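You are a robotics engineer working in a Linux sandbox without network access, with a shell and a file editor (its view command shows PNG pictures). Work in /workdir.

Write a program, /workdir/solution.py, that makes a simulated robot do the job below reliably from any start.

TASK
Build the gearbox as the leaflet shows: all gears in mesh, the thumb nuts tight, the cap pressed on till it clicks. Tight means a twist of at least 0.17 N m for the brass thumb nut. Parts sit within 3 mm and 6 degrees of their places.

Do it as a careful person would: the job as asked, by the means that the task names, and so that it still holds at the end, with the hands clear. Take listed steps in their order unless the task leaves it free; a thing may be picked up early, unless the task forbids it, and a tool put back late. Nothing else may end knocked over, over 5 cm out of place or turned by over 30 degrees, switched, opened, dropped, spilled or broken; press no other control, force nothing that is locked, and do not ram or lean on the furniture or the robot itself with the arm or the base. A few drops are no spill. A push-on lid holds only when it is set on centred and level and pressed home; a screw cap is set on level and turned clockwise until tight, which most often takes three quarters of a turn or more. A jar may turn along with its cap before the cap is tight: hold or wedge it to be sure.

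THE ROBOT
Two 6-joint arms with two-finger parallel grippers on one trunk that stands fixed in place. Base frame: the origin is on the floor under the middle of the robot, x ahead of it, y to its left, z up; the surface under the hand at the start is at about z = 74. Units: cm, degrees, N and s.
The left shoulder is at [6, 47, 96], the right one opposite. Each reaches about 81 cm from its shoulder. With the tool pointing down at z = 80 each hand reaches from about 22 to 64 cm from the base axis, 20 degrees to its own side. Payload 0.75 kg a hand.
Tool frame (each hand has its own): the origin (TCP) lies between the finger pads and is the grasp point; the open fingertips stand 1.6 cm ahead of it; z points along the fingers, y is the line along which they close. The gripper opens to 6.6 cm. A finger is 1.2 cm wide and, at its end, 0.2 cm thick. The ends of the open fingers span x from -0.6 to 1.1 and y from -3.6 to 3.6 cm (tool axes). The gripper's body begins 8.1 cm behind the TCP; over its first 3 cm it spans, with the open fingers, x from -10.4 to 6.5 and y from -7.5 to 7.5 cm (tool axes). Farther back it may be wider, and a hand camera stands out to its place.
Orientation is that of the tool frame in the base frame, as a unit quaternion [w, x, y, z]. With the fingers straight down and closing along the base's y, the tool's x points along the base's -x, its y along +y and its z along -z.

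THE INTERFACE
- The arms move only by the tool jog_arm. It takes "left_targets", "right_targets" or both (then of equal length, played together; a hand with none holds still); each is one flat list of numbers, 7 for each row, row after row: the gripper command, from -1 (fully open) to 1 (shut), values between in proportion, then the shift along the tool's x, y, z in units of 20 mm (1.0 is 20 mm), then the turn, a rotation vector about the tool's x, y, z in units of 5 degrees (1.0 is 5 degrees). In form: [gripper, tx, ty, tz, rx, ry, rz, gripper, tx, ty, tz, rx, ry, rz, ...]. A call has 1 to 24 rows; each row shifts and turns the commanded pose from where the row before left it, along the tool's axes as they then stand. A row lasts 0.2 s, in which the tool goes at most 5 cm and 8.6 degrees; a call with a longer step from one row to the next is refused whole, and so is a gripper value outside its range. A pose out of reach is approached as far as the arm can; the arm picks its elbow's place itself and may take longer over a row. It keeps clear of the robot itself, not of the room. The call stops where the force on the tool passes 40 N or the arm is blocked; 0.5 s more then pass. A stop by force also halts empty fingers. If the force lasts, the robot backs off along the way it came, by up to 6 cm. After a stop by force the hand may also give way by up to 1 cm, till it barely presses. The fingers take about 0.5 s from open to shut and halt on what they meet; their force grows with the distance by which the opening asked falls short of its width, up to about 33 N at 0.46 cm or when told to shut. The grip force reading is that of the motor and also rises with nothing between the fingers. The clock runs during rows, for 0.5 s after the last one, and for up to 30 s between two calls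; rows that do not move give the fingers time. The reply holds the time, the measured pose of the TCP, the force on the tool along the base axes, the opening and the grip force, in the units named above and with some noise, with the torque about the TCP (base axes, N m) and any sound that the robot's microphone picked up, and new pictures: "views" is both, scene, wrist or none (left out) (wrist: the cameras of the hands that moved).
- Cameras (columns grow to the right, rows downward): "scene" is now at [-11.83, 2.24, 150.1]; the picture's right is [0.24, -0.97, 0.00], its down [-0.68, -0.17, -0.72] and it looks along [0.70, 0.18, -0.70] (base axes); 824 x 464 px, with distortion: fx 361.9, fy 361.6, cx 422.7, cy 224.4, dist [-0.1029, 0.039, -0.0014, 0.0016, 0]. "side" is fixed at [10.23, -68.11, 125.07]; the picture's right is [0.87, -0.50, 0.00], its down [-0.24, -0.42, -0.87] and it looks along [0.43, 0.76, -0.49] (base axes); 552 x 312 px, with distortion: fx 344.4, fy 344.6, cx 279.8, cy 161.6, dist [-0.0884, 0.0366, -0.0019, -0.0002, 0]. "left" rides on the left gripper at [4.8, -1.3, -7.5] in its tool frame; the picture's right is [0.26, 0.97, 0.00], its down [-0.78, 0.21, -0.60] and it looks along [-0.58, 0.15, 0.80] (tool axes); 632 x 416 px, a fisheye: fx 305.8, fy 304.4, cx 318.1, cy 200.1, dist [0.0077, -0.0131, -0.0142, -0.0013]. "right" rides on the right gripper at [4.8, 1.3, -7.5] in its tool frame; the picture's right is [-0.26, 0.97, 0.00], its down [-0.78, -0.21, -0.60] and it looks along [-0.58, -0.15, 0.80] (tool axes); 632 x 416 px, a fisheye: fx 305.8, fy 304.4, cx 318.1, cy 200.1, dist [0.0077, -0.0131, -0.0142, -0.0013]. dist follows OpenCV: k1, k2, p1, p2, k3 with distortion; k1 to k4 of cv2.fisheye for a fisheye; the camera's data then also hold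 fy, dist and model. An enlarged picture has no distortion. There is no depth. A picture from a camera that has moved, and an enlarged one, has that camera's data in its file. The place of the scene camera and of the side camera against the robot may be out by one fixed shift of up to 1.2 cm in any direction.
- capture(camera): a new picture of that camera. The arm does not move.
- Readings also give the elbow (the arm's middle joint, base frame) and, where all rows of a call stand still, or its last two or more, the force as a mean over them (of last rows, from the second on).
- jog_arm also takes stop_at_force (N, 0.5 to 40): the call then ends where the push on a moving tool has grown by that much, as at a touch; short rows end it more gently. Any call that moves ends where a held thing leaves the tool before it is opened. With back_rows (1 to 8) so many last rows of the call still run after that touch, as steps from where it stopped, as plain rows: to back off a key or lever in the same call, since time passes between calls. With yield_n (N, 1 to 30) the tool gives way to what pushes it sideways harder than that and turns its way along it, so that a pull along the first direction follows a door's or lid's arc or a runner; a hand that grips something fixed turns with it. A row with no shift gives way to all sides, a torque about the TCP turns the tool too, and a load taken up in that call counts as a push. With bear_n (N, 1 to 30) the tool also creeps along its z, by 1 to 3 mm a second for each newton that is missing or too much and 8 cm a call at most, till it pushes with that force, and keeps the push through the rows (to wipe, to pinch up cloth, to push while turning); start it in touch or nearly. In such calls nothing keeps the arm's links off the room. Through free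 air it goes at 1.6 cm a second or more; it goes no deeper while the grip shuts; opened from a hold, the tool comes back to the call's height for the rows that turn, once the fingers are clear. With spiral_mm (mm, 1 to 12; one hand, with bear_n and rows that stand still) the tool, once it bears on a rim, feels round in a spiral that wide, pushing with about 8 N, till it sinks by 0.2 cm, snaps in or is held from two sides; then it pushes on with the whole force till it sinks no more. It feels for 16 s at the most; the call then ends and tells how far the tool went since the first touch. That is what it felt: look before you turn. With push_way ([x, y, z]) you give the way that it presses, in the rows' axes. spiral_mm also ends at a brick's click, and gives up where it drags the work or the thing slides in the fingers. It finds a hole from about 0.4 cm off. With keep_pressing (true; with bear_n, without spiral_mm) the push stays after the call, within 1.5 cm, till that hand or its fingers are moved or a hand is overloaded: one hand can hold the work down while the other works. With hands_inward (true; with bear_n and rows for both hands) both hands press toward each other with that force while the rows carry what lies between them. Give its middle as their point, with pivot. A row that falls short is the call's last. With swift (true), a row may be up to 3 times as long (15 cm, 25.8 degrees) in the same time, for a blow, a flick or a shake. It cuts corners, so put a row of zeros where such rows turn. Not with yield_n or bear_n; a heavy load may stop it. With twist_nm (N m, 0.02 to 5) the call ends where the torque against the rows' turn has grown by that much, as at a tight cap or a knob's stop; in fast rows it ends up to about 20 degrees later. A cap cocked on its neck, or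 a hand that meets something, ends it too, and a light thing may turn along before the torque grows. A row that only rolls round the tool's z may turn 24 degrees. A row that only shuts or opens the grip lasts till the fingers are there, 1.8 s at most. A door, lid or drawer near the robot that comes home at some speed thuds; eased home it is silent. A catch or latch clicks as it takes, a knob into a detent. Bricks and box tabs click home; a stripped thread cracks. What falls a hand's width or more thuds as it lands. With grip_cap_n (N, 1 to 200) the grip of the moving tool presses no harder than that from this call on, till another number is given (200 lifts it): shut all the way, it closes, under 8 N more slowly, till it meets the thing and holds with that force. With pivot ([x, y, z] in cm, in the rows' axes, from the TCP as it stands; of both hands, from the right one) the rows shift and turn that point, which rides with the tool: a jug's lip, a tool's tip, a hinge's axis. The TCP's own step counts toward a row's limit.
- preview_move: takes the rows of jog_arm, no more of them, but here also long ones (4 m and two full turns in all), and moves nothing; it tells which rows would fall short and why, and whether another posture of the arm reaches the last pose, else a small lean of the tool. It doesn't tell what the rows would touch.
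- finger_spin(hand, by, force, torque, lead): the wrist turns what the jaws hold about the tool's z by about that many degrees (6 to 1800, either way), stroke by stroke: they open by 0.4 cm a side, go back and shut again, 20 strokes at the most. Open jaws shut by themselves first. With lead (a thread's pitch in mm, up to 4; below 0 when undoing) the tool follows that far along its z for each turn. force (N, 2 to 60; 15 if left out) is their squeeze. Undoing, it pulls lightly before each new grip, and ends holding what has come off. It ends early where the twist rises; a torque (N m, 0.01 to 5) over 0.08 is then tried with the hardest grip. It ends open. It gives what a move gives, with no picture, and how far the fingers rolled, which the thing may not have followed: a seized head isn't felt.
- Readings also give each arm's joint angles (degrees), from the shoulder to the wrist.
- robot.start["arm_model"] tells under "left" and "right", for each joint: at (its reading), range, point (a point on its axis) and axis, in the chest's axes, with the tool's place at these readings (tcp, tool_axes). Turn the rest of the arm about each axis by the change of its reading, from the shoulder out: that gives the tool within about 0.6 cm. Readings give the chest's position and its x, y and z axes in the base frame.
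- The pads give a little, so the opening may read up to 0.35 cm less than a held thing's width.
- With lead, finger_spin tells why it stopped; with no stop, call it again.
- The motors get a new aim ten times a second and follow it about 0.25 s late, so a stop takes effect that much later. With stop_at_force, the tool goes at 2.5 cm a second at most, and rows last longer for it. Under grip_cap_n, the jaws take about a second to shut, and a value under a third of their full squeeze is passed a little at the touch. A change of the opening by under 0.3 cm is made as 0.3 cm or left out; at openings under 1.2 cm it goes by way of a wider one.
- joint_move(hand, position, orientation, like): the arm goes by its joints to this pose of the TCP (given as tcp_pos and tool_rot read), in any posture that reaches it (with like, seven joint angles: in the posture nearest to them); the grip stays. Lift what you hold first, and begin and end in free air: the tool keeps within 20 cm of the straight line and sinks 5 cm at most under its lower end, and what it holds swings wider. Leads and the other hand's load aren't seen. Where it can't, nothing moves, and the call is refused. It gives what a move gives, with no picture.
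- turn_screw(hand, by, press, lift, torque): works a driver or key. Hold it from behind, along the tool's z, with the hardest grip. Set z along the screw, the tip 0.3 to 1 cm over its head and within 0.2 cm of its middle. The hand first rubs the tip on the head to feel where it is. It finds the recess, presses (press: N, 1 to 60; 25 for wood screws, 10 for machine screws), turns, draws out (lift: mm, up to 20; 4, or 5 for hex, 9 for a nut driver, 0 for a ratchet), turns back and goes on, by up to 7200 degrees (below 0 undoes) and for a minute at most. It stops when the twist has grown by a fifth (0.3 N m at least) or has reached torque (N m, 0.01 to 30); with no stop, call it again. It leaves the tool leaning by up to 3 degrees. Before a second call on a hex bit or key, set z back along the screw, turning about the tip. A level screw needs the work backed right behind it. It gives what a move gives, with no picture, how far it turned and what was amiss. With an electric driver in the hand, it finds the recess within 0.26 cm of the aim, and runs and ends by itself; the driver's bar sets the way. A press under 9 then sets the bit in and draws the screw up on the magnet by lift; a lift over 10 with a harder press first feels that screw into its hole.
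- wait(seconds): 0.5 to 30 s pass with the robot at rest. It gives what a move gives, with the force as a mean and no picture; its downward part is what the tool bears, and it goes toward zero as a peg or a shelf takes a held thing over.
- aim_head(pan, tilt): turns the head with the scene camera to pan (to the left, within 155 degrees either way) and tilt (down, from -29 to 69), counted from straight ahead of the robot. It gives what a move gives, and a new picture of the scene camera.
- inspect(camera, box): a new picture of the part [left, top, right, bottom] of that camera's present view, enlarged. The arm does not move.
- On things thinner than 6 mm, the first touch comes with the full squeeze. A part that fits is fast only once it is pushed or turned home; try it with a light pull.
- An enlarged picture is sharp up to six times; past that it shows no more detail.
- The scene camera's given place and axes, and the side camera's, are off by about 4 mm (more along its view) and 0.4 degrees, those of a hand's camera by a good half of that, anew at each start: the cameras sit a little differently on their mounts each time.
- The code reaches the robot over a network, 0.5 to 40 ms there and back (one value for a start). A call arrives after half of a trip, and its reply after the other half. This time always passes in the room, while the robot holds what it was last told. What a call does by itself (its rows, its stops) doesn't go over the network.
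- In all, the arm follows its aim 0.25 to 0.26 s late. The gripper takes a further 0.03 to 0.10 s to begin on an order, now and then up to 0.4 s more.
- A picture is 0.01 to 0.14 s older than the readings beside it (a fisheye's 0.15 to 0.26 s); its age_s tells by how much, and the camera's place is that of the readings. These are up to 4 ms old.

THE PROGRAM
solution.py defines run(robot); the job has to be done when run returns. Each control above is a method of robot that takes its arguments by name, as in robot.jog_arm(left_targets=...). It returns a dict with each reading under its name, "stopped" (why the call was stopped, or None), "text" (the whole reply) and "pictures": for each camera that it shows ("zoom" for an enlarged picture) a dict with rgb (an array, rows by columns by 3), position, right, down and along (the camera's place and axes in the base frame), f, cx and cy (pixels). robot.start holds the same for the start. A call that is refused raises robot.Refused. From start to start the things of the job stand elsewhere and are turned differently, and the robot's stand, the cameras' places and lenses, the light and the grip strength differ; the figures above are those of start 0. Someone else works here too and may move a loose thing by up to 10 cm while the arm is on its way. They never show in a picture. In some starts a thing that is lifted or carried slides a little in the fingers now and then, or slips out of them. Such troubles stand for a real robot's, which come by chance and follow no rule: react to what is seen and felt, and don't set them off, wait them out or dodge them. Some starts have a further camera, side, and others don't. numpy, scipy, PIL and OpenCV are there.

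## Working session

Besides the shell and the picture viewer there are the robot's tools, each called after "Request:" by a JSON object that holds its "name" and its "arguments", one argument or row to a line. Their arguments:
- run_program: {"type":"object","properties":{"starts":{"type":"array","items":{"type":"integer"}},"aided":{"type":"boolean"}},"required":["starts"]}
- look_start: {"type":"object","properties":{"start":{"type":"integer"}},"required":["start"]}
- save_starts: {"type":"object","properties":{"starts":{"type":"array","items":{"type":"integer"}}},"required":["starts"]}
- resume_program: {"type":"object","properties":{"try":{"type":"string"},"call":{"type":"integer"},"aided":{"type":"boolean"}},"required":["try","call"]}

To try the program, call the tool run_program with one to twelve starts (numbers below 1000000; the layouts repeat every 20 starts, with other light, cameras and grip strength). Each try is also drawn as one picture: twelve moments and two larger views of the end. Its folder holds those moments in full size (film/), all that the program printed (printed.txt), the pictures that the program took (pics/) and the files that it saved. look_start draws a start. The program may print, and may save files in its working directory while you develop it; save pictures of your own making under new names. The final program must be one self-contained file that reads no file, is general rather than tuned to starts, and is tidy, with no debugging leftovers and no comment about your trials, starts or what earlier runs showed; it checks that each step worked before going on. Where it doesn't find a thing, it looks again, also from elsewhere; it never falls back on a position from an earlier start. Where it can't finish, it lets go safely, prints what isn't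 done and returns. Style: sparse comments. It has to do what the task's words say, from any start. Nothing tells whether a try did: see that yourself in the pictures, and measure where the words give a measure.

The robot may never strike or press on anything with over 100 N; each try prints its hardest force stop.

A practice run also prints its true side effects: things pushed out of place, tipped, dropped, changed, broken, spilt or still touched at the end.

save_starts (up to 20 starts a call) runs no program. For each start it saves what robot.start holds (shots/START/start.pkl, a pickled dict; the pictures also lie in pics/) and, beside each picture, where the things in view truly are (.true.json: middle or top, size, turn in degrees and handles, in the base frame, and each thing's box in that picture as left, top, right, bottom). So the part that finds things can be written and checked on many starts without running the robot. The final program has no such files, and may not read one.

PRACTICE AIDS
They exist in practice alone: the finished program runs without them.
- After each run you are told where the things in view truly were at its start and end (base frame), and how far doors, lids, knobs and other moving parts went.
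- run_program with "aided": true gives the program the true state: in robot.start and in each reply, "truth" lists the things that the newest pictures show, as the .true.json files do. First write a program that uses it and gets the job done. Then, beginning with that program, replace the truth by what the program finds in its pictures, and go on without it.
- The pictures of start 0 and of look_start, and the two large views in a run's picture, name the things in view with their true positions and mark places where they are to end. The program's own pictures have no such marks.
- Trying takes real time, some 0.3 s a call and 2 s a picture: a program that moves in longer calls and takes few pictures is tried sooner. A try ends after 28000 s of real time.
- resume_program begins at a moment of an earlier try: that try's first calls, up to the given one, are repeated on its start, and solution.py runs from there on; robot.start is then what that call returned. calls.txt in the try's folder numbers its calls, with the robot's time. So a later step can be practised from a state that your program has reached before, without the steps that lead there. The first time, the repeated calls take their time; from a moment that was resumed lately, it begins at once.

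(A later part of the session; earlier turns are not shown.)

```bash
cd /workdir; cat src/h_job.py
```

```text
# The seat's height on the base; over it, where a part meets its guide, counts as entered and is let go;
# the opening and the height on the part for pressing it home.
Fitting = namedtuple('Fitting', 'seat entry entered release press_gap press_height')
FITTINGS = dict(bearing=Fitting(1.33, 1.42, 1.1, 0.55, 1.25, 0.7), ring=Fitting(1.2, 2.5, 0.6, 0, 0.0, 1.19),
                planet=Fitting(1.3, 1.15, 0.8, 0, 1.2, 2.3), sun=Fitting(1.3, 1.2, 0.8, 0, 0.0, 7.2),
                cover=Fitting(2.5, 2.95, 1.6, 0, 3.0, 2.2), nut=Fitting(4.7, 1.15, 0.85, 0.55, 0, 0),
                crank=Fitting(6.7, 1.05, 0.6, 0, 1.8, 0.95), cap=Fitting(7.7, 0.8, 0.55, 0.3, 0.7, 1.3))
FOOTPRINT = [np.c_[box(*limits), np.zeros(4)] for limits in ((-7.1, 7.1, -7.1, 7.1), (-10.1, -7, -2, 2))]
STEPS = ['bearing'] * 4 + ['ring'] + ['planet'] * 3 + ['sun', 'cover'] + ['nut'] * 3 + ['crank', 'cap']
TIGHT, PITCH, NUT_GAP = 0.17, 0.1, 3.05


def sweep(arm, stud, stroke):
    """Points around the space that a hand over `stud` takes up while it rolls between the two angles of `stroke`."""
    motor = polar(13.5, arm.azimuth(stud) - np.linspace(stroke[0] - 22, stroke[1] + 22, 30))
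    rings = [(circle(r, n=48), z) for r, z in ((5, 4), (7, 6), (10, 8), (10, 10.5), (10, 13), (9, 16), (9, 19), (9, 23))]
    return stud + np.array([np.r_[p, z] for ring, z in rings + [(motor, z) for z in (10, 13, 16, 19)] for p in ring])


class Job(Bench):
    """The steps of the leaflet."""

    def swept(self, station):
        return [np.vstack([apply(self.rig.base, outline), apply(station, outline)]) for outline in FOOTPRINT]

    def in_the_way(self, station):
        areas = self.swept(station)
        return [part for part in self.loose if min(outside(area, part.points).min() for area in areas) < 1.2]

    def choose_station(self):
        """A place for the base where every stud can be reached from straight above."""
        base, fixed, options = self.rig.base, np.vstack([self.strip, self.clutter]), []
        front = self.chart.cells[self.top][:, 0].min()
        for place in [base[:3, 3]] + [(x, y, self.table) for x in range(32, 46) for y in range(-20, 21)]:
            station = pose(place, base[:3, :3])
            studs = apply(station, np.c_[STUDS, np.zeros(3)])
            cost = 0.5 * effort(np.min([arm.distance(studs) for arm in self.arms], 0) + 7).sum()
            if cost > 30:
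                continue
            far = [arm.distance(station[:3, 3]) for arm in self.arms]
            for part in self.loose:
                direct = min(effort(max(d, arm.distance(part.place))) for d, arm in zip(far, self.arms))
                cost += 0.4 * min(direct, 2.5 + effort(min(far)))
            cost += 10 * max(1.2 - min(outside(area, fixed).min() for area in self.swept(station)), 0)
            cost += sum(1.2 + 0.5 * part.shape.radius for part in self.in_the_way(station)) + 3 * max(front + 6 - place[0], 0)
            shift = norm(station[:3, 3] - base[:3, 3])
            options.append((cost + 0.08 * shift + 2.0 * (shift > 0), station))
        log('station', [(round(c, 1), T[:2, 3].round(1).tolist()) for c, T in sorted(options, key=lambda option: option[0])[:3]])  #dbg
        return min(options, key=lambda option: option[0])[1]

    def drag(self, station):
        """Tows the base by the post that leads the way, or part of the way by its tab."""
        base, near, others = self.rig.base, self.obstacles(), self.surroundings()
        way = station[:3, 3] - base[:3, 3]
        handles = [(pose(np.r_[p, 2.2], yaw=a), 1.29, 1.0) for p in STUDS for a in range(0, 360, 15)]
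        handles += [(pose((-9.6, 0, 1.8), yaw=a), 0.85, min(1, 4 / norm(way))) for a in (90, -90)]
        options = []
        for grip, width, share in handles:
            lever = base[:3, :3] @ grip[:3, 3]
            skew = abs(np.cross(lever, way)[2]) / norm(way) / 4 + (lever @ way < 0)
            for arm in self.arms:
                for lean in LEANS + (35, 40):
                    hand = hand_on(grip, lean)
                    cost = skew + 0.4 * (lean / 20) ** 2 + self.strain(arm, base @ hand, width + 1.3, near)
                    if cost < 30:
                        cost += self.strain(arm, pose(share * way) @ base @ hand, width + 1.0, others)
                        options.append((cost, arm, hand, width, share))
        cost, arm, hand, width, share = min(options, key=lambda option: option[0])
        log('DRAG', cost, arm.side, 'lean', tilt_of(-hand), 'width', width, way)  #dbg
        self.use(arm)
        arm.grip = 1 - (width + 1.3) / 3.3
        self.travel(arm, pose(5.5 * Z) @ base @ hand)
        self.see_base(arm)
        self.take(arm, self.rig.base @ hand, width)
        held, goal = inv(arm.tool) @ self.rig.base, pose(share * way) @ arm.tool
        self.rig.loosen(0.5, 5)
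        arm.move(goal, pace=1.0)
        for _ in range(2):
            arm.shift((apply(goal, PINCH) - apply(arm.tool, PINCH)) * (1, 1, 0), 2)
        self.rig.state[30:32] = (arm.tool @ held)[:2, 3]
        self.release(arm)
        self.see_base(arm)

    def place_base(self):
        for _ in range(12):
            station = self.choose_station()
            if norm(station[:3, 3] - self.rig.base[:3, 3]) < 0.1:
                return
            blockers = self.in_the_way(station)
            for part in sorted(blockers, key=lambda part: -part.shape.height):
                if not self.relay(part, station[:3, 3], self.swept(station)):
                    raise Setback(f'there is no place for the {part.kind}')
            if blockers:
                self.survey()
            else:
                self.drag(station)
        raise Setback('the base does not get within reach')

    def seats(self, kind):
        """The poses on the base that the next part of this kind may take."""
        places, yaw, period = [(0, 0)], 0, PERIODS[kind]
        if kind == 'bearing':
            places = PINS
        elif kind == 'planet':
            places, yaw = PINS[1:], 15 - 3 * yaw_of(self.of_kind('ring')[0].T)
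        elif kind == 'sun':
            phases = [15 - yaw_of(planet.T) for planet in self.of_kind('planet')]
            yaw, period = phases[0] + np.mean([wrap(phase - phases[0], 30) for phase in phases]), 30
        elif kind == 'cover':
            yaw = 30
        elif kind == 'nut':
            places = STUDS
        elif kind in ('crank', 'cap'):
            sun = self.of_kind('sun')[0].T
            places, yaw, period = [apply(sun, 6.5 * Z)[:2]], yaw_of(sun), 60 if kind == 'crank' else 0
        vacant = [p for p in places if all(norm(part.place[:2] - p) > 1 for part in self.of_kind(kind))]
        return [T for p in vacant for T in turns(pose(np.r_[p, FITTINGS[kind].seat], yaw=yaw), period)]

    def fetch(self, kind):
        """Picks up the next part of a kind and holds it over its seat. Gives the arm and that seat."""
        targets = [self.rig.base @ seat for seat in self.seats(kind)]
        for aim in HEAD_AIMS:
            if not any(part.kind == kind for part in self.loose):
                self.survey(aim=aim)
        parts = [part for part in self.loose if part.kind == kind]
        if not parts:
            raise Setback(f'no {kind} is to be seen')
        part = min(parts, key=lambda part: norm(part.place - self.rig.base[:3, 3]))
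        goal = min(targets, key=lambda T: norm(T[:3, 3] - part.place))[:3, 3]
        for bound in (3.5, 7, 12, np.inf):
            plan = self.plan(part, targets)
            log('plan', kind, plan.cost)  #dbg
            if plan.cost < bound + 2 * (kind == 'ring') or bound == np.inf or not self.relay(part, goal):
                break
        if plan.cost > 15:
            raise Setback(f'the {kind} is out of reach')
        seat = inv(self.rig.base) @ plan.target
        self.pick(part, plan)
        clear = max(FITTINGS[kind].entry + 2.4, self.height() - seat[2, 3] + 1.5 if kind in ('ring', 'cover', 'crank') else 0)
        self.travel(plan.arm, pose(clear * Z) @ plan.target @ inv(plan.arm.held))
        return plan.arm, seat

    def height(self):
        return max(T[2, 3] + shape.height for shape, T in self.assembly)

    def measure(self, view, part, extra=(), lifts=(0,)):
        """Fits a part that is on the base to the picture. Gives the share of its edges that were found."""
        base = self.rig.base
        others = [(shape, base @ T) for shape, T in self.assembly if T is not part.T] + list(extra)
        period = PERIODS[part.kind]
        guesses = [base @ pose(lift * Z) @ part.T @ pose(yaw=a) for lift in lifts
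                   for a in (np.linspace(-1, 1, 5) * min(period / 3, 8) if period else [0])]
        sigma = [0.05, 0.05, 0.5 if len(lifts) > 1 else 0.03, 1.5, 1.5, 5 if period else 0.01]
        fit = max((view.refine(alone(part.kind), T, sigma, others) for T in guesses), key=lambda fit: fit.support)
        log(' measure', part.kind, fit.support, offset(inv(base @ part.T) @ fit.T))  #dbg
        snap('m' + part.kind, view, alone(part.kind), fit.T, others)  #dbg
        if fit.support > 0.35:
            part.T = inv(base) @ fit.T
        return fit.support

    def aim(self, arm, seat):
        """Looks at the load and the base. Gives the load's seat and the tool's pose for it."""
        kind = self.load.kind
        self.in_hand(arm)
        load = [(self.load.shape, arm.tool @ arm.held)]
        view = self.see_base(arm, load)
        for mate in self.of_kind(dict(planet='ring', sun='planet', crank='sun', cap='sun').get(kind)):
            self.measure(view, mate, load)
        seat = min(self.seats(kind), key=lambda T: norm(difference(T, seat) * np.repeat([20, 1], 3)))
        return seat, self.rig.base @ seat @ inv(arm.held)

    def insert(self, arm, seat):
        """Lowers the load onto its seat, drawing back and aiming anew where it does not enter."""
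        kind = self.load.kind
        fitting = FITTINGS[kind]
        for _ in range(5):
            above = arm.tool
            seat, goal = self.aim(arm, seat)
            foot = arm.held[:3, 3]
            arm.line_up(pose(fitting.entry * Z) @ goal, foot, 0.05)
            arm.dip(pose(fitting.entry * Z) @ goal, foot, 0.08, 0.25)
            arm.lower(pose(fitting.release * Z) @ goal, foot, 9 if fitting.release else 6, 0.3 if fitting.release else 0.6)
            if arm.over(goal, foot) < fitting.entered:
                return seat
            log(' NOT IN')  #dbg
            arm.relax()
            arm.rise(above[2, 3] - arm.tool[2, 3])
        raise Setback(f'the {kind} does not go in')

    def press(self, arm, part, seat, beyond):
        """Presses a part home with the fingertips."""
        fitting, turned = FITTINGS[part.kind], pose(R=arm.tool[:3, :3])
        corner = np.array([0.3 + 0.5 * min(tilt_of(-turned) / 5, 1), 0, TIP])
        goal = pose(apply(self.rig.base @ seat, fitting.press_height * Z)) @ turned @ pose(-corner)
        lift = part.place[2] - seat[2, 3]
        arm.open(fitting.press_gap)
        self.travel(arm, pose(max(lift + 2.5, 4.5 * (part.kind == 'cover')) * Z) @ goal)
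        arm.line_up(pose(lift * Z) @ goal, corner, 0.07)
        arm.dip(pose(lift * Z) @ goal, corner, 0.1, 0.05)
        with suppress(Setback):
            if arm.lower(pose(-beyond * Z) @ goal, corner, 27, 0.15, 0.28) < 0.15:
                arm.push(goal, corner, 18)
        log(' pressed', (apply(arm.tool, corner) - apply(goal, corner)) * 10)  #dbg
        arm.relax()
        arm.rise(4.5)

    def check(self, arm, part, seat):
        """How far a part that has been let go stands above its seat."""
        view = self.see_base(arm, [(part.shape, self.rig.base @ part.T)])
        part.T = seat.copy()
        support = self.measure(view, part, lifts=np.arange(0, FITTINGS[part.kind].entry, 0.25))
        truth(part.kind)  #dbg
        if support < 0.35:
            raise Setback(f'the {part.kind} is not on its seat')
        return part.place[2] - seat[2, 3]

    def way_in(self, helper, arm, stud):
        """Three poses that bring the free hand onto a corner of the base, and the stroke that this leaves the other."""
        options = []
        for corner in apply(self.rig.base, np.c_[repeated([(6.0, 6.0)], 4), np.full(4, 1.3)]):
            for way in helper.azimuth(corner) + np.arange(-80, 81, 20):
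                for lean, roll in product((22, 30, 38), range(-150, 151, 30)):
                    touch = pose(corner, tool_down(way, lean)) @ pose(yaw=roll) @ pose(-PINCH)
                    low = min(apply(touch, solid.corners)[:, 2].min() for solid in PALM) - self.table
                    back = 7 * Z + 5 * (corner - stud) / norm(corner - stud)
                    options.append((max(3 - low, 0) ** 2 + lean / 40, [pose(back) @ touch, pose(1.3 * Z) @ touch, touch]))
        best = (np.inf, None, None)
        for length in (167, 143, 119, 95):
            stroke = (-160, length - 160) if arm.side == 'left' else (160 - length, 160)
            points = np.vstack([self.obstacles(), sweep(arm, stud, stroke)])
            for cost, path in options:
                cost += (167 - length) / 70
                for T in path[::-1]:
                    cost += self.strain(helper, T, 0, points) if cost < best[0] else 0
                if cost < best[0]:
                    best = cost, path, stroke
        return best

    def steady(self, helper, path):
        """Presses the base down with the free hand."""
        helper.grip = 1.0
        self.travel(helper, path[0])
        helper.move(path[1])
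        if helper.lower(pose(-1.0 * Z) @ path[2], PINCH, 9, stray=1.5) < 0.1:
            raise Setback('the free hand missed the base')

    def screw(self, arm, stroke, lift):
        """Runs the nut down by `lift`, then twists until the fingers slip on it. Gives the twist that it bore."""
        (first, last), level, twist, turned = stroke, arm.tool[2, 3], 0.0, 0
        while twist < TIGHT + 0.04 and turned < (lift + 0.3) / PITCH * 360:
            due = turned > lift / PITCH * 360
            arm.stroke(first, last - 45 * due, NUT_GAP)
            log(' stroke', turned, arm.gap, arm.reply[arm.side + '_wrist_torque'][2], arm.tool[:3, 3], arm.reply[arm.partner.side + '_contact_force'])  #dbg
            turned += last - first
            if abs(arm.gap - WIDTHS['nut']) > 0.35 or arm.tool[2, 3] < level - 0.55:
                raise Setback('the fingers lost the nut')
            if due:
                torques = arm.creep(np.arange(last - 42, last + 1, 3.5))
                arm.open(NUT_GAP)
                idle = arm.creep(last + np.array([2, 4, 6]))
                log(' twist', idle, torques)  #dbg
                twist = max(twist, np.mean(sorted(torques)[-2:]) - np.mean(idle))
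            if arm.tool[2, 3] < level - 0.2:
                arm.shift(0.25 * Z)
        return twist

    def tighten(self, nut, seat):
        """Screws a nut home with one hand while the other holds the base."""
        lift = max(nut.place[2] - seat[2, 3], 0)
        grip = pose(max(lift + 0.2, 0.7) * Z + seat[:3, 3])
        stud, points, options = (self.rig.base @ seat)[:3, 3], self.obstacles(nut), []
        for arm, helper in (self.arms, self.arms[::-1]):
            hand = grip @ pose(TIP * Z, tool_down(arm.azimuth(stud) - yaw_of(self.rig.base)))
            cost = self.strain(arm, self.rig.base @ hand, NUT_GAP, points)
            if cost < 10:
                more, path, stroke = self.way_in(helper, arm, stud)
                options.append((cost + more, arm, helper, hand, path, stroke))
        cost, arm, helper, hand, path, stroke = min(options, key=lambda option: option[0], default=[np.inf] * 6)
        if cost > 20:
            raise Setback('the hands cannot get at the nut')
        log('STEADY', [o[0] for o in options], arm.side, stroke, apply(path[2], PINCH), tilt_of(-path[2]), helper.chain.wrist(path[2]))  #dbg
        planned = self.rig.base
        self.use(arm)
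        arm.grip = 1 - (NUT_GAP + 0.2) / 3.3
        self.travel(arm, pose(4.5 * Z) @ planned @ hand)
        self.see_base(arm)
        self.take(arm, self.rig.base @ hand, WIDTHS['nut'], 1.6)
        arm.relax()
        arm.stroke(np.mean(stroke), np.mean(stroke), NUT_GAP)
        path = [self.rig.base @ inv(planned) @ T for T in path]
        self.steady(helper, path)
        twist = self.screw(arm, stroke, lift)
        helper.relax()
        helper.move(path[1], path[0])
        self.travel(helper, self.rest_pose(helper))
        arm.rise(4.5)
        arm.jog(arm.roll_rows(0))
        if self.check(arm, nut, seat) > 0.15 or twist < TIGHT:
            raise Setback('the nut is not tight')
        print(f'nut tightened to {twist:.2f} N m')

    def revisit(self, part):
        """Brings a hand over a part that has been put on the base."""
        there = self.rig.base @ part.T
        plan = self.plan(Part(part.kind, there), [there])
        if plan.arm is None:
            raise Setback(f'the {part.kind} is out of reach')
        self.use(plan.arm)
        plan.arm.grip = 1 - (WIDTHS[part.kind] + 1.3) / 3.3
        self.travel(plan.arm, pose(4.5 * Z) @ there @ plan.hand)

    def fit(self, kind):
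        """Puts the next part of a kind on the base, unless one is there already, and brings it home."""
        if self.pending is None:
            self.seat = self.insert(*self.fetch(kind))
            self.pending = self.load
            self.pending.T = inv(self.rig.base) @ self.busy.tool @ self.busy.held
            self.loose.remove(self.pending)
            self.release(self.busy)
        else:
            self.revisit(self.pending)
        arm, part, seat = self.busy, self.pending, self.seat
        arm.clicks, lift = 0, self.check(arm, part, seat)
        if kind == 'nut':
            self.tighten(part, seat)
        else:
            for beyond in (-0.05, 0, 0.1, 0.2, 0.3):
                if lift < 0.17 and (kind != 'cap' or arm.clicks):
                    break
                self.press(arm, part, seat, beyond)
                lift = self.check(arm, part, seat)
            if lift > 0.25:
                raise Setback(f'the {kind} does not go home')
        self.fitted.append(part)
        self.pending = None

    def attempt(self, step, *arguments):
        """Does a step, and after a setback clears the hands, looks anew and tries again."""
        for tried in range(6):
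            try:
                if tried:
                    self.withdraw()
                    if self.head_error is not None:
                        self.survey()
                return step(*arguments)
            except (Setback, self.robot.Refused) as setback:
                print('setback:', setback)
                log('SETBACK', setback)  #dbg
        raise Setback('it failed again and again')

    def build(self):
        self.attempt(self.start)
        self.attempt(self.place_base)
        checkpoint(self, 'base')  #dbg
        for kind in STEPS[len(self.fitted):]:
            self.attempt(self.fit, kind)
            checkpoint(self, kind)  #dbg


def run(robot):
    job = Job(robot)
    try:
        job.build()
        print('the gearbox is built')
    except Setback as setback:
        print(f'not done ({setback}):', ', '.join(STEPS[len(job.fitted):]))
    finally:
        with suppress(Setback, robot.Refused):
            job.withdraw()
```

```bash
cd /workdir; cat src/g_bench.py
```

```text
COUNTS = dict(ring=1, cover=1, sun=1, crank=1, planet=3, bearing=4, cap=1, nut=3)
WIDTHS = dict(bearing=2.2, ring=1.43, planet=2.2, sun=1.9, cover=1.58, nut=2.35, crank=1.48, cap=2.0)
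PINCH = np.array([0.3, 0, TIP])
TABLE, PEDESTAL = 74.0, 1.2
HEAD_AIMS = ((0, 55), (14, 50), (-14, 50))
LEANS = (0, 7, 14, 20, 25, 30)
PLATFORM = np.array([(x, y, z + 4 * (abs(y) > 38)) for y in np.arange(-60, 60, 1.5)
                     for x, z in ((17.6, 79), (17.6, 81), (17.6, 83.4), (15.6, 83.4), (13, 83.4), (10, 83.4))])
Plan = namedtuple('Plan', 'cost arm hand target')


def grips(kind):
    """Where the fingertips may take a part, as poses in its frame; they close along y."""
    if kind == 'ring':
        return [pose(5.885 * heading(a) + 0.45 * Z, yaw=a + side) for a in range(5, 360, 10) for side in (90, -90)]
    if kind == 'cover':
        return [pose(2.5 * heading(a) + 1.3 * Z, yaw=a + side) for a in (0, 120, 240) for side in (0, 180)]
    if kind == 'crank':
        return [pose((2.4, 0, 0.12), yaw=side) for side in (0, 180)]
    height = dict(bearing=0.05, planet=1.35, sun=3.4, nut=0.25, cap=0.25)[kind]
    return [pose(height * Z, yaw=a) for a in range(0, 360, 15)]


def hand_on(grip, lean):
    return grip @ pose(0.4 * abs(np.sin(np.radians(lean))) * Z, tool_down(0, lean)) @ pose(-PINCH)


def tool_yaw(T):
    return bearing_of(T[:3, 1]) - 90


def turns(T, period):
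    return [T @ pose(yaw=a) for a in range(0, 360, period or 15)]


def effort(distance):
    """Roughly how awkward it is to work that far from a shoulder."""
    return (np.maximum(distance - 52, 0) / 8) ** 2 + np.maximum(distance - 63, 0) ** 2 / 2


def outside(outline, points):
    """How far points lie outside the convex hull of an outline, seen from above."""
    sides = ConvexHull(outline[:, :2]).equations
    return (points[:, :2] @ sides[:, :2].T + sides[:, 2]).max(1)


class Part:
    """A part and its pose: on the table while loose, on the base once fitted."""

    def __init__(self, kind, T):
        self.kind, self.T, self.shape = kind, T, SHAPES[kind]

    @property
    def place(self):
        return self.T[:3, 3]

    @property
    def points(self):
        return apply(self.T, self.shape.points[::3])


class Bench:
    """What lies where, and how the arms get about, look, take and let go."""

    def __init__(self, robot):
        self.robot = robot
        self.arms = [Arm(robot, 'left'), Arm(robot, 'right')]
        self.arms[0].partner, self.arms[1].partner = self.arms[::-1]
        self.loose, self.fitted, self.clutter = [], [], np.zeros((0, 3))
        self.rig = self.busy = self.strip = self.load = self.pending = self.seat = self.head_error = None

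    @property
    def table(self):
        return self.rig.base[2, 3]

    @property
    def assembly(self):
        return alone('base') + [(part.shape, part.T) for part in self.fitted]

    def of_kind(self, kind):
        return [part for part in self.fitted if part.kind == kind]

    def assembly_points(self):
        return np.vstack([apply(self.rig.base @ T, shape.points[::2]) for shape, T in self.assembly])

    def surroundings(self, skip=None):
        return np.vstack([PLATFORM, self.clutter] + [part.points for part in self.loose if part is not skip])

    def obstacles(self, skip=None):
        pending = [apply(self.rig.base, self.pending.points)] if self.pending and not skip else []
        return np.vstack([self.assembly_points(), self.surroundings(skip)] + pending)

    def rest_pose(self, arm):
        return pose((20, np.sign(arm.chain.shoulder[1]) * 40, 105), tool_down(0))

    def use(self, arm):
        """Clears the other arm out of the way."""
        if self.busy not in (None, arm):
            self.travel(self.busy, self.rest_pose(self.busy))
        self.busy = arm

    def start(self):
        """Finds the base, learns the errors of both arms on it and surveys the table."""
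        for arm in self.arms:
            arm.jump(self.rest_pose(arm))
        self.busy = None
        for aim in HEAD_AIMS:
            view = panorama(self.robot, *aim)
            found = Chart(view, TABLE).find('base', 1)
            if found:
                break
        else:
            raise Setback('the base is not to be seen')
        self.rig = Rig(self.arms, found[0])
        for arm in self.arms:
            self.calibrate(arm)
        self.use(None)
        view = panorama(self.robot, *aim)
        self.head_error = self.rig.base @ inv(self.find_base(view).T)
        self.survey(view)

    def calibrate(self, arm):
        self.use(arm)
        arm.grip, middle, seen = -0.3, self.rig.base[:3, 3] + Z, 0
        azimuth = arm.azimuth(middle)
        for turn, lean in [(0, 25), (35, 24), (-35, 24), (0, 6)] * 2:
            poses = [pose(middle - back * heading(azimuth + 0.6 * turn) + 14 * Z, tool_down(azimuth + turn, lean))
                     for back in range(7, 30)]
            arm.move(min(poses, key=lambda T: arm.stretch(T) > 56))
            seen += self.rig.see_base(arm, arm.look(middle, 11), self.assembly) is not None
            if seen == 4:
                break
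        else:
            raise Setback('the hand camera does not find the base')
        arm.open(2.4)
        support = self.rig.see_fingers(arm, arm.look(apply(arm.tool, (0.3, 0, 0.5)), 3.2))
        log('calibrated', arm.side, seen, round(support, 2), arm.error, self.rig.state[30:])  #dbg

    def find_base(self, view):
        """Fits the base, with what is on it, to a picture of the head camera."""
        base = self.rig.base
        view, sigma = view.crop(base[:3, 3], 24), [1, 1, 1 if self.head_error is None else 0.1, 0.3, 0.3, 5]
        near = view.locate(self.assembly, [base @ pose(yaw=a) for a in (-3, 0, 3)], 2.5, sigma, level=True)
        far = view.locate(self.assembly, [base @ pose(yaw=a) for a in range(-60, 61, 3)], 12, sigma, level=True, keep=6)
        log(' find_base', near.support, far.support, difference(near.T, base), difference(far.T, base))  #dbg
        return far if far.support > near.support + 0.05 else near

    def survey(self, view=None, aim=HEAD_AIMS[0]):
        """Finds the base and all that lies loose on the table."""
        if view is None:
            self.use(None)
            view = panorama(self.robot, *aim)
        view.T = self.head_error @ view.T
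        fit = self.find_base(view)
        moved = difference(fit.T, self.rig.base)
        if fit.support > 0.3 and (norm(moved[:2]) > 0.7 or abs(moved[5]) > 2):
            self.rig.state[30:] += moved[[0, 1, 2, 5]] * (1, 1, 0, 1)
            self.rig.loosen(0.5, 2)
        chart, self.loose = Chart(view, self.table), []
        taken = [(self.rig.base[:3, 3], 7.5)]
        for kind, count in COUNTS.items():
            count -= len(self.of_kind(kind))
            for T in chart.find(kind, count, PEDESTAL * (kind == 'bearing'), taken) if count else []:
                self.loose.append(Part(kind, T))
                taken.append((T[:3, 3], min(SHAPES[kind].radius, 2) + 0.5))
        known = [self.assembly_points()] + [part.points for part in self.loose]
        if self.strip is None:
            spots = [part.place for part in self.loose if part.kind == 'bearing']
            self.strip = np.vstack([np.c_[circle(2.3, p, 8), np.full(8, self.table)] for p in spots])
            self.top = chart.raster([np.vstack(known)], 0)
        area = chart.raster([np.vstack([chart.cells[self.top] + (0, y) for y in (0, 22)])], 1)
        self.clutter = chart.clutter(known + [self.strip], area)
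        self.chart = chart
        log('survey', [(p.kind, p.place[:2].round(1).tolist()) for p in self.loose])  #dbg

    def clearance(self, T, solids, points):
        near = points[np.abs(points[:, :2] - T[:2, 3]).max(1) < 20]
        P = apply(inv(T), near[near[:, 2] > min(apply(T, s.corners)[:, 2].min() for s in solids) - 0.05])
        return min(solid.distance(P).min() for solid in solids) if len(P) else 9.0

    def strain(self, arm, T, gap, points):
        """How awkward a pose of the tool is: far out, twisted or close to things."""
        stretch = arm.stretch(T)
        if stretch > 58 or abs(wrap(tool_yaw(T) - arm.azimuth(T[:3, 3]))) > 140:
            return np.inf
        swivel, bend, roll = arm.chain.wrist(T)
        if swivel > 75 or bend < 13 or roll > 150:
            return np.inf
        room = self.clearance(T, hand_solids(round(gap, 1)), points)
        posture = max(stretch - 53, 0) ** 2 / 8 + (max(25 - bend, 0) / 8) ** 2 + (swivel / 90) ** 2 + 0.3 * (roll / 90) ** 2
        return posture + 0.3 * max(1.5 - room, 0) + 8 * max(0.45 - room, 0)

    def plan(self, part, targets):
        """The least awkward way to take a part and to bring it to one of the target poses."""
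        points, width, known = self.obstacles(part), WIDTHS[part.kind], {}

        def strain(arm, T, gap):
            key = (arm.side, gap, np.rint(T * 50 + 0.123).astype(int).tobytes())
            if key not in known:
                known[key] = self.strain(arm, T, gap, points)
            return known[key]

        best = Plan(np.inf, None, None, None)
        for arm in self.arms:
            for lean in LEANS:
                for hand in [hand_on(grip, lean) for grip in grips(part.kind)]:
                    first = 0.6 * (lean / 20) ** 2 + strain(arm, part.T @ hand, width + 1.3)
                    for target in targets if first < best.cost else []:
                        cost = first + strain(arm, target @ hand, width + 0.7)
                        if cost < best.cost:
                            best = Plan(cost, arm, hand, target)
        return best

    def travel(self, arm, goal):
        """Up, across and down to `goal`, no higher than needed."""
        start, points = arm.tool, self.obstacles(self.load)
        solids = hand_solids(round(max(arm.gap, 3.3 * (1 - arm.grip)), 1))
        if self.load:
            edges = self.load.shape.points
            solids = solids + [Solid(apply(arm.held, np.vstack([edges, edges * (1, 1, 0)])[::3]))]
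        a, b = (wrap(tool_yaw(T) - arm.azimuth(T[:3, 3])) for T in (start, goal))
        swing = b - a + wrap(arm.azimuth(goal[:3, 3]) - arm.azimuth(start[:3, 3]))
        untwisted = pose(goal[:3, 3], rot(-swing * Z) @ goal[:3, :3])
        way = []
        for share in np.linspace(0, 1, int(max(norm(goal[:3, 3] - start[:3, 3]) / 3.4, abs(swing) / 7.2)) + 2):
            T = between(start, untwisted, share)
            way.append(pose(T[:3, 3], rot(share * swing * Z) @ T[:3, :3]))
        for level in min(start[2, 3], goal[2, 3]) + np.arange(0, 30, 1.0):
            raised = [pose(max(level - T[2, 3], 0) * Z) @ T for T in way]
            if all(self.clearance(pose(-1.2 * Z) @ T, solids, points) > 0.4 for T in raised[::-1]):
                break
        log(' travel', arm.side, goal[:3, 3], 'level', round(level, 1))  #dbg
        arm.move(*raised, goal)

    def see_base(self, arm, others=()):
        self.rig.loosen(0.3, 1.5)
        view = arm.look(self.rig.base[:3, 3] + 2.5 * Z, 7.5)
        before = self.rig.base  #dbg
        support = self.rig.see_base(arm, view, self.assembly, others)
        log(' base', support, difference(self.rig.base, before)[[0, 1, 5]])  #dbg
        snap('base', view, self.assembly, self.rig.base, others)  #dbg
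        if support is None:
            raise Setback('the base is not where it was')
        return view

    def spot(self, arm, part):
        """Measures a loose part with the hand camera."""
        shape, period = part.shape, PERIODS[part.kind]
        view = arm.look(apply(part.T, shape.middle + Z * shape.height / 2), max(shape.radius, shape.height / 2) + 1.3)
        guesses = [part.T @ pose(yaw=a) for a in (np.arange(-8, 9, 2) if period else [0])]
        fit = view.locate(alone(part.kind), guesses, 1.3, [0.5, 0.5, 0.15, 0.3, 0.3, 4 if period else 0.01], level=True)
        log(' spot', part.kind, round(fit.support, 2), difference(fit.T, part.T))  #dbg
        snap('spot', view, alone(part.kind), fit.T)  #dbg
        if fit.support < 0.4:
            raise Setback(f'the {part.kind} is not where it was')
        part.T = pose(fit.T[:3, 3], yaw=yaw_of(fit.T))

    def take(self, arm, goal, width, height=1.1):
        """Brings the tool down to `goal` and closes the fingers on something that wide."""
        arm.line_up(goal, PINCH, 0.09, height)
        if arm.dip(goal, PINCH, 0.2, -0.05) > 0.4:
            raise Setback('the fingers do not get down')
        arm.shut()
        log(' gap', arm.gap, (apply(arm.tool, PINCH) - apply(goal, PINCH)) * 10)  #dbg
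        if not -0.5 < arm.gap - width < 0.35:
            raise Setback('the fingers missed')

    def pick(self, part, plan):
        arm, width = plan.arm, WIDTHS[part.kind]
        log('PICK', part.kind, part.place, 'cost', plan.cost, arm.side, 'lean', tilt_of(-plan.hand), 'stretch', arm.stretch(part.T @ plan.hand), arm.stretch(plan.target @ plan.hand))  #dbg
        self.use(arm)
        arm.grip = 1 - (width + 1.3) / 3.3
        self.travel(arm, pose(4.5 * Z) @ part.T @ plan.hand)
        self.spot(arm, part)
        self.take(arm, part.T @ plan.hand, width)
        arm.held = inv(arm.tool) @ part.T
        arm.held[1, 3] = inv(plan.hand)[1, 3]
        self.load = part
        arm.move(pose(2.5 * Z) @ arm.tool, pace=1.5)

    def in_hand(self, arm):
        """Measures how the load sits in the fingers."""
        kind, shape = self.load.kind, self.load.shape
        view = arm.look(apply(arm.tool @ arm.held, shape.middle + Z * shape.height / 2), max(shape.radius, shape.height / 2) + 0.8)
        swings = [(0, a, 0) for a in (-8, -4, 0, 4, 8)] + [(a, 0, 0) for a in (-6, -3, 3, 6)]
        guesses = [arm.tool @ pose(PINCH, rot(swing)) @ pose(-PINCH) @ arm.held for swing in swings]
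        fit = view.locate(alone(kind), guesses, 0.6, [0.2, 0.2, 0.15, 3, 3, 4 if PERIODS[kind] else 0.01], keep=4)
        log(' hand', kind, round(fit.support, 2), arm.gap, difference(inv(arm.tool) @ fit.T, arm.held))  #dbg
        snap('hand', view, alone(kind), fit.T)  #dbg
        if fit.support < 0.35:
            raise Setback(f'the {kind} has slipped')
        arm.held = inv(arm.tool) @ fit.T

    def release(self, arm):
        arm.relax()
        arm.open(arm.gap + 1.0)
        self.load = None
        arm.rise(4.5)

    def put_down(self, arm, T):
        part = self.load
        self.travel(arm, pose(2 * Z) @ T @ inv(arm.held))
        self.in_hand(arm)
        arm.lower(pose(-0.1 * Z) @ T @ inv(arm.held), arm.held[:3, 3], 6)
        rest = arm.tool @ arm.held
        part.T = pose(np.r_[rest[:2, 3], self.table], yaw=yaw_of(rest))
        self.release(arm)

    def free_spots(self, part, goal, keep_off=()):
        """Bare places for a part from which it is easily brought to `goal`, the best first."""
        bare = cv2.distanceTransform(np.uint8(self.chart.bare), cv2.DIST_L2, 5) * Chart.CELL
        inland = cv2.dilate(np.uint8(self.top), np.ones((13, 13), np.uint8)) > 0
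        chosen = ((bare > part.shape.radius + 0.5) & inland)[::4, ::4]
        spots = self.chart.cells[::4, ::4][chosen]
        things = np.vstack([self.obstacles(part), self.strip])
        room = cKDTree(things[:, :2]).query(spots)[0]
        for outline in keep_off:
            room = np.minimum(room, outside(outline, spots))
        room -= part.shape.radius
        there = np.min([effort(np.maximum(arm.distance(spots), arm.distance(part.place))) for arm in self.arms], 0)
        onward = np.min([effort(np.maximum(arm.distance(spots), arm.distance(goal))) for arm in self.arms], 0)
        cost = there + onward + np.maximum(4.5 - room, 0) ** 2 / 5 + np.maximum(28 - spots[:, 0], 0) / 4
        cost += np.linalg.norm(spots - part.place[:2], axis=1) / 40
        best = []
        for k in np.argsort(cost):
            if room[k] > 1.2 and len(best) < 5 and all(norm(spots[k] - other[:2]) > 3 for other, _ in best):
                best.append((np.r_[spots[k], self.table], cost[k]))
        return best

    def relay(self, part, goal, keep_off=()):
        """Sets a part down where it is out of the way and in easy reach."""
        options = []
        for spot, cost in self.free_spots(part, goal, keep_off):
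            plan = self.plan(part, [pose(spot, yaw=yaw_of(part.T) + a) @ pose(-part.shape.middle) for a in range(0, 360, 15)])
            options.append((cost + plan.cost, plan))
        cost, plan = min(options, key=lambda option: option[0], default=(np.inf, None))
        if cost == np.inf:
            return False
        log('RELAY', part.kind, plan.target[:2, 3], cost)  #dbg
        self.pick(part, plan)
        self.put_down(plan.arm, plan.target)
        return True

    def park(self, arm):
        """Sets the load down on the nearest bare place."""
        part, options = self.load, []
        points = self.obstacles(part)
        part.T = arm.tool @ arm.held
        for spot, cost in self.free_spots(part, self.rig.base[:3, 3]):
            for T in turns(pose(spot, yaw=yaw_of(part.T)), 0):
                T = T @ pose(-part.shape.middle)
                options.append((cost + self.strain(arm, T @ inv(arm.held), arm.gap + 1, points), T))
        cost, T = min(options, key=lambda option: option[0], default=(np.inf, None))
        if cost == np.inf:
            raise Setback(f'there is no place for the {part.kind}')
        self.put_down(arm, T)

    def back_off(self, arm, carrying):
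        with suppress(Setback):
            arm.relax()
        if arm is self.busy and not carrying and arm.grip > 0.9:
            with suppress(Setback):
                arm.open(arm.gap + 0.8)
        away = (arm is not self.busy) * 4 * heading(bearing_of(arm.tool[:3, 3] - self.rig.base[:3, 3]))
        for pace in (1.5, 4.5, 4.5) if arm.tool[2, 3] < self.table + 14 else ():
            with suppress(Setback):
                arm.move(pose(max(pace - 0.2, 0) * Z) @ arm.tool, pose(6 * Z + away) @ arm.tool, pace=pace)
                break

    def withdraw(self):
        """Empties both hands and takes them away from the work, wherever they are."""
        for arm in sorted(self.arms, key=lambda arm: arm is self.busy):
            carrying = arm is self.busy and self.load is not None and arm.gap > WIDTHS[self.load.kind] / 2
            if arm is self.busy and not carrying:
                self.load = None
            if self.rig and (carrying or norm(arm.tool[:3, 3] - self.rest_pose(arm)[:3, 3]) > 4):
                self.back_off(arm, carrying)
                if carrying:
                    self.park(arm)
                with suppress(Setback):
                    self.travel(arm, self.rest_pose(arm))
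            arm.jump(self.rest_pose(arm))
        self.busy = None
```

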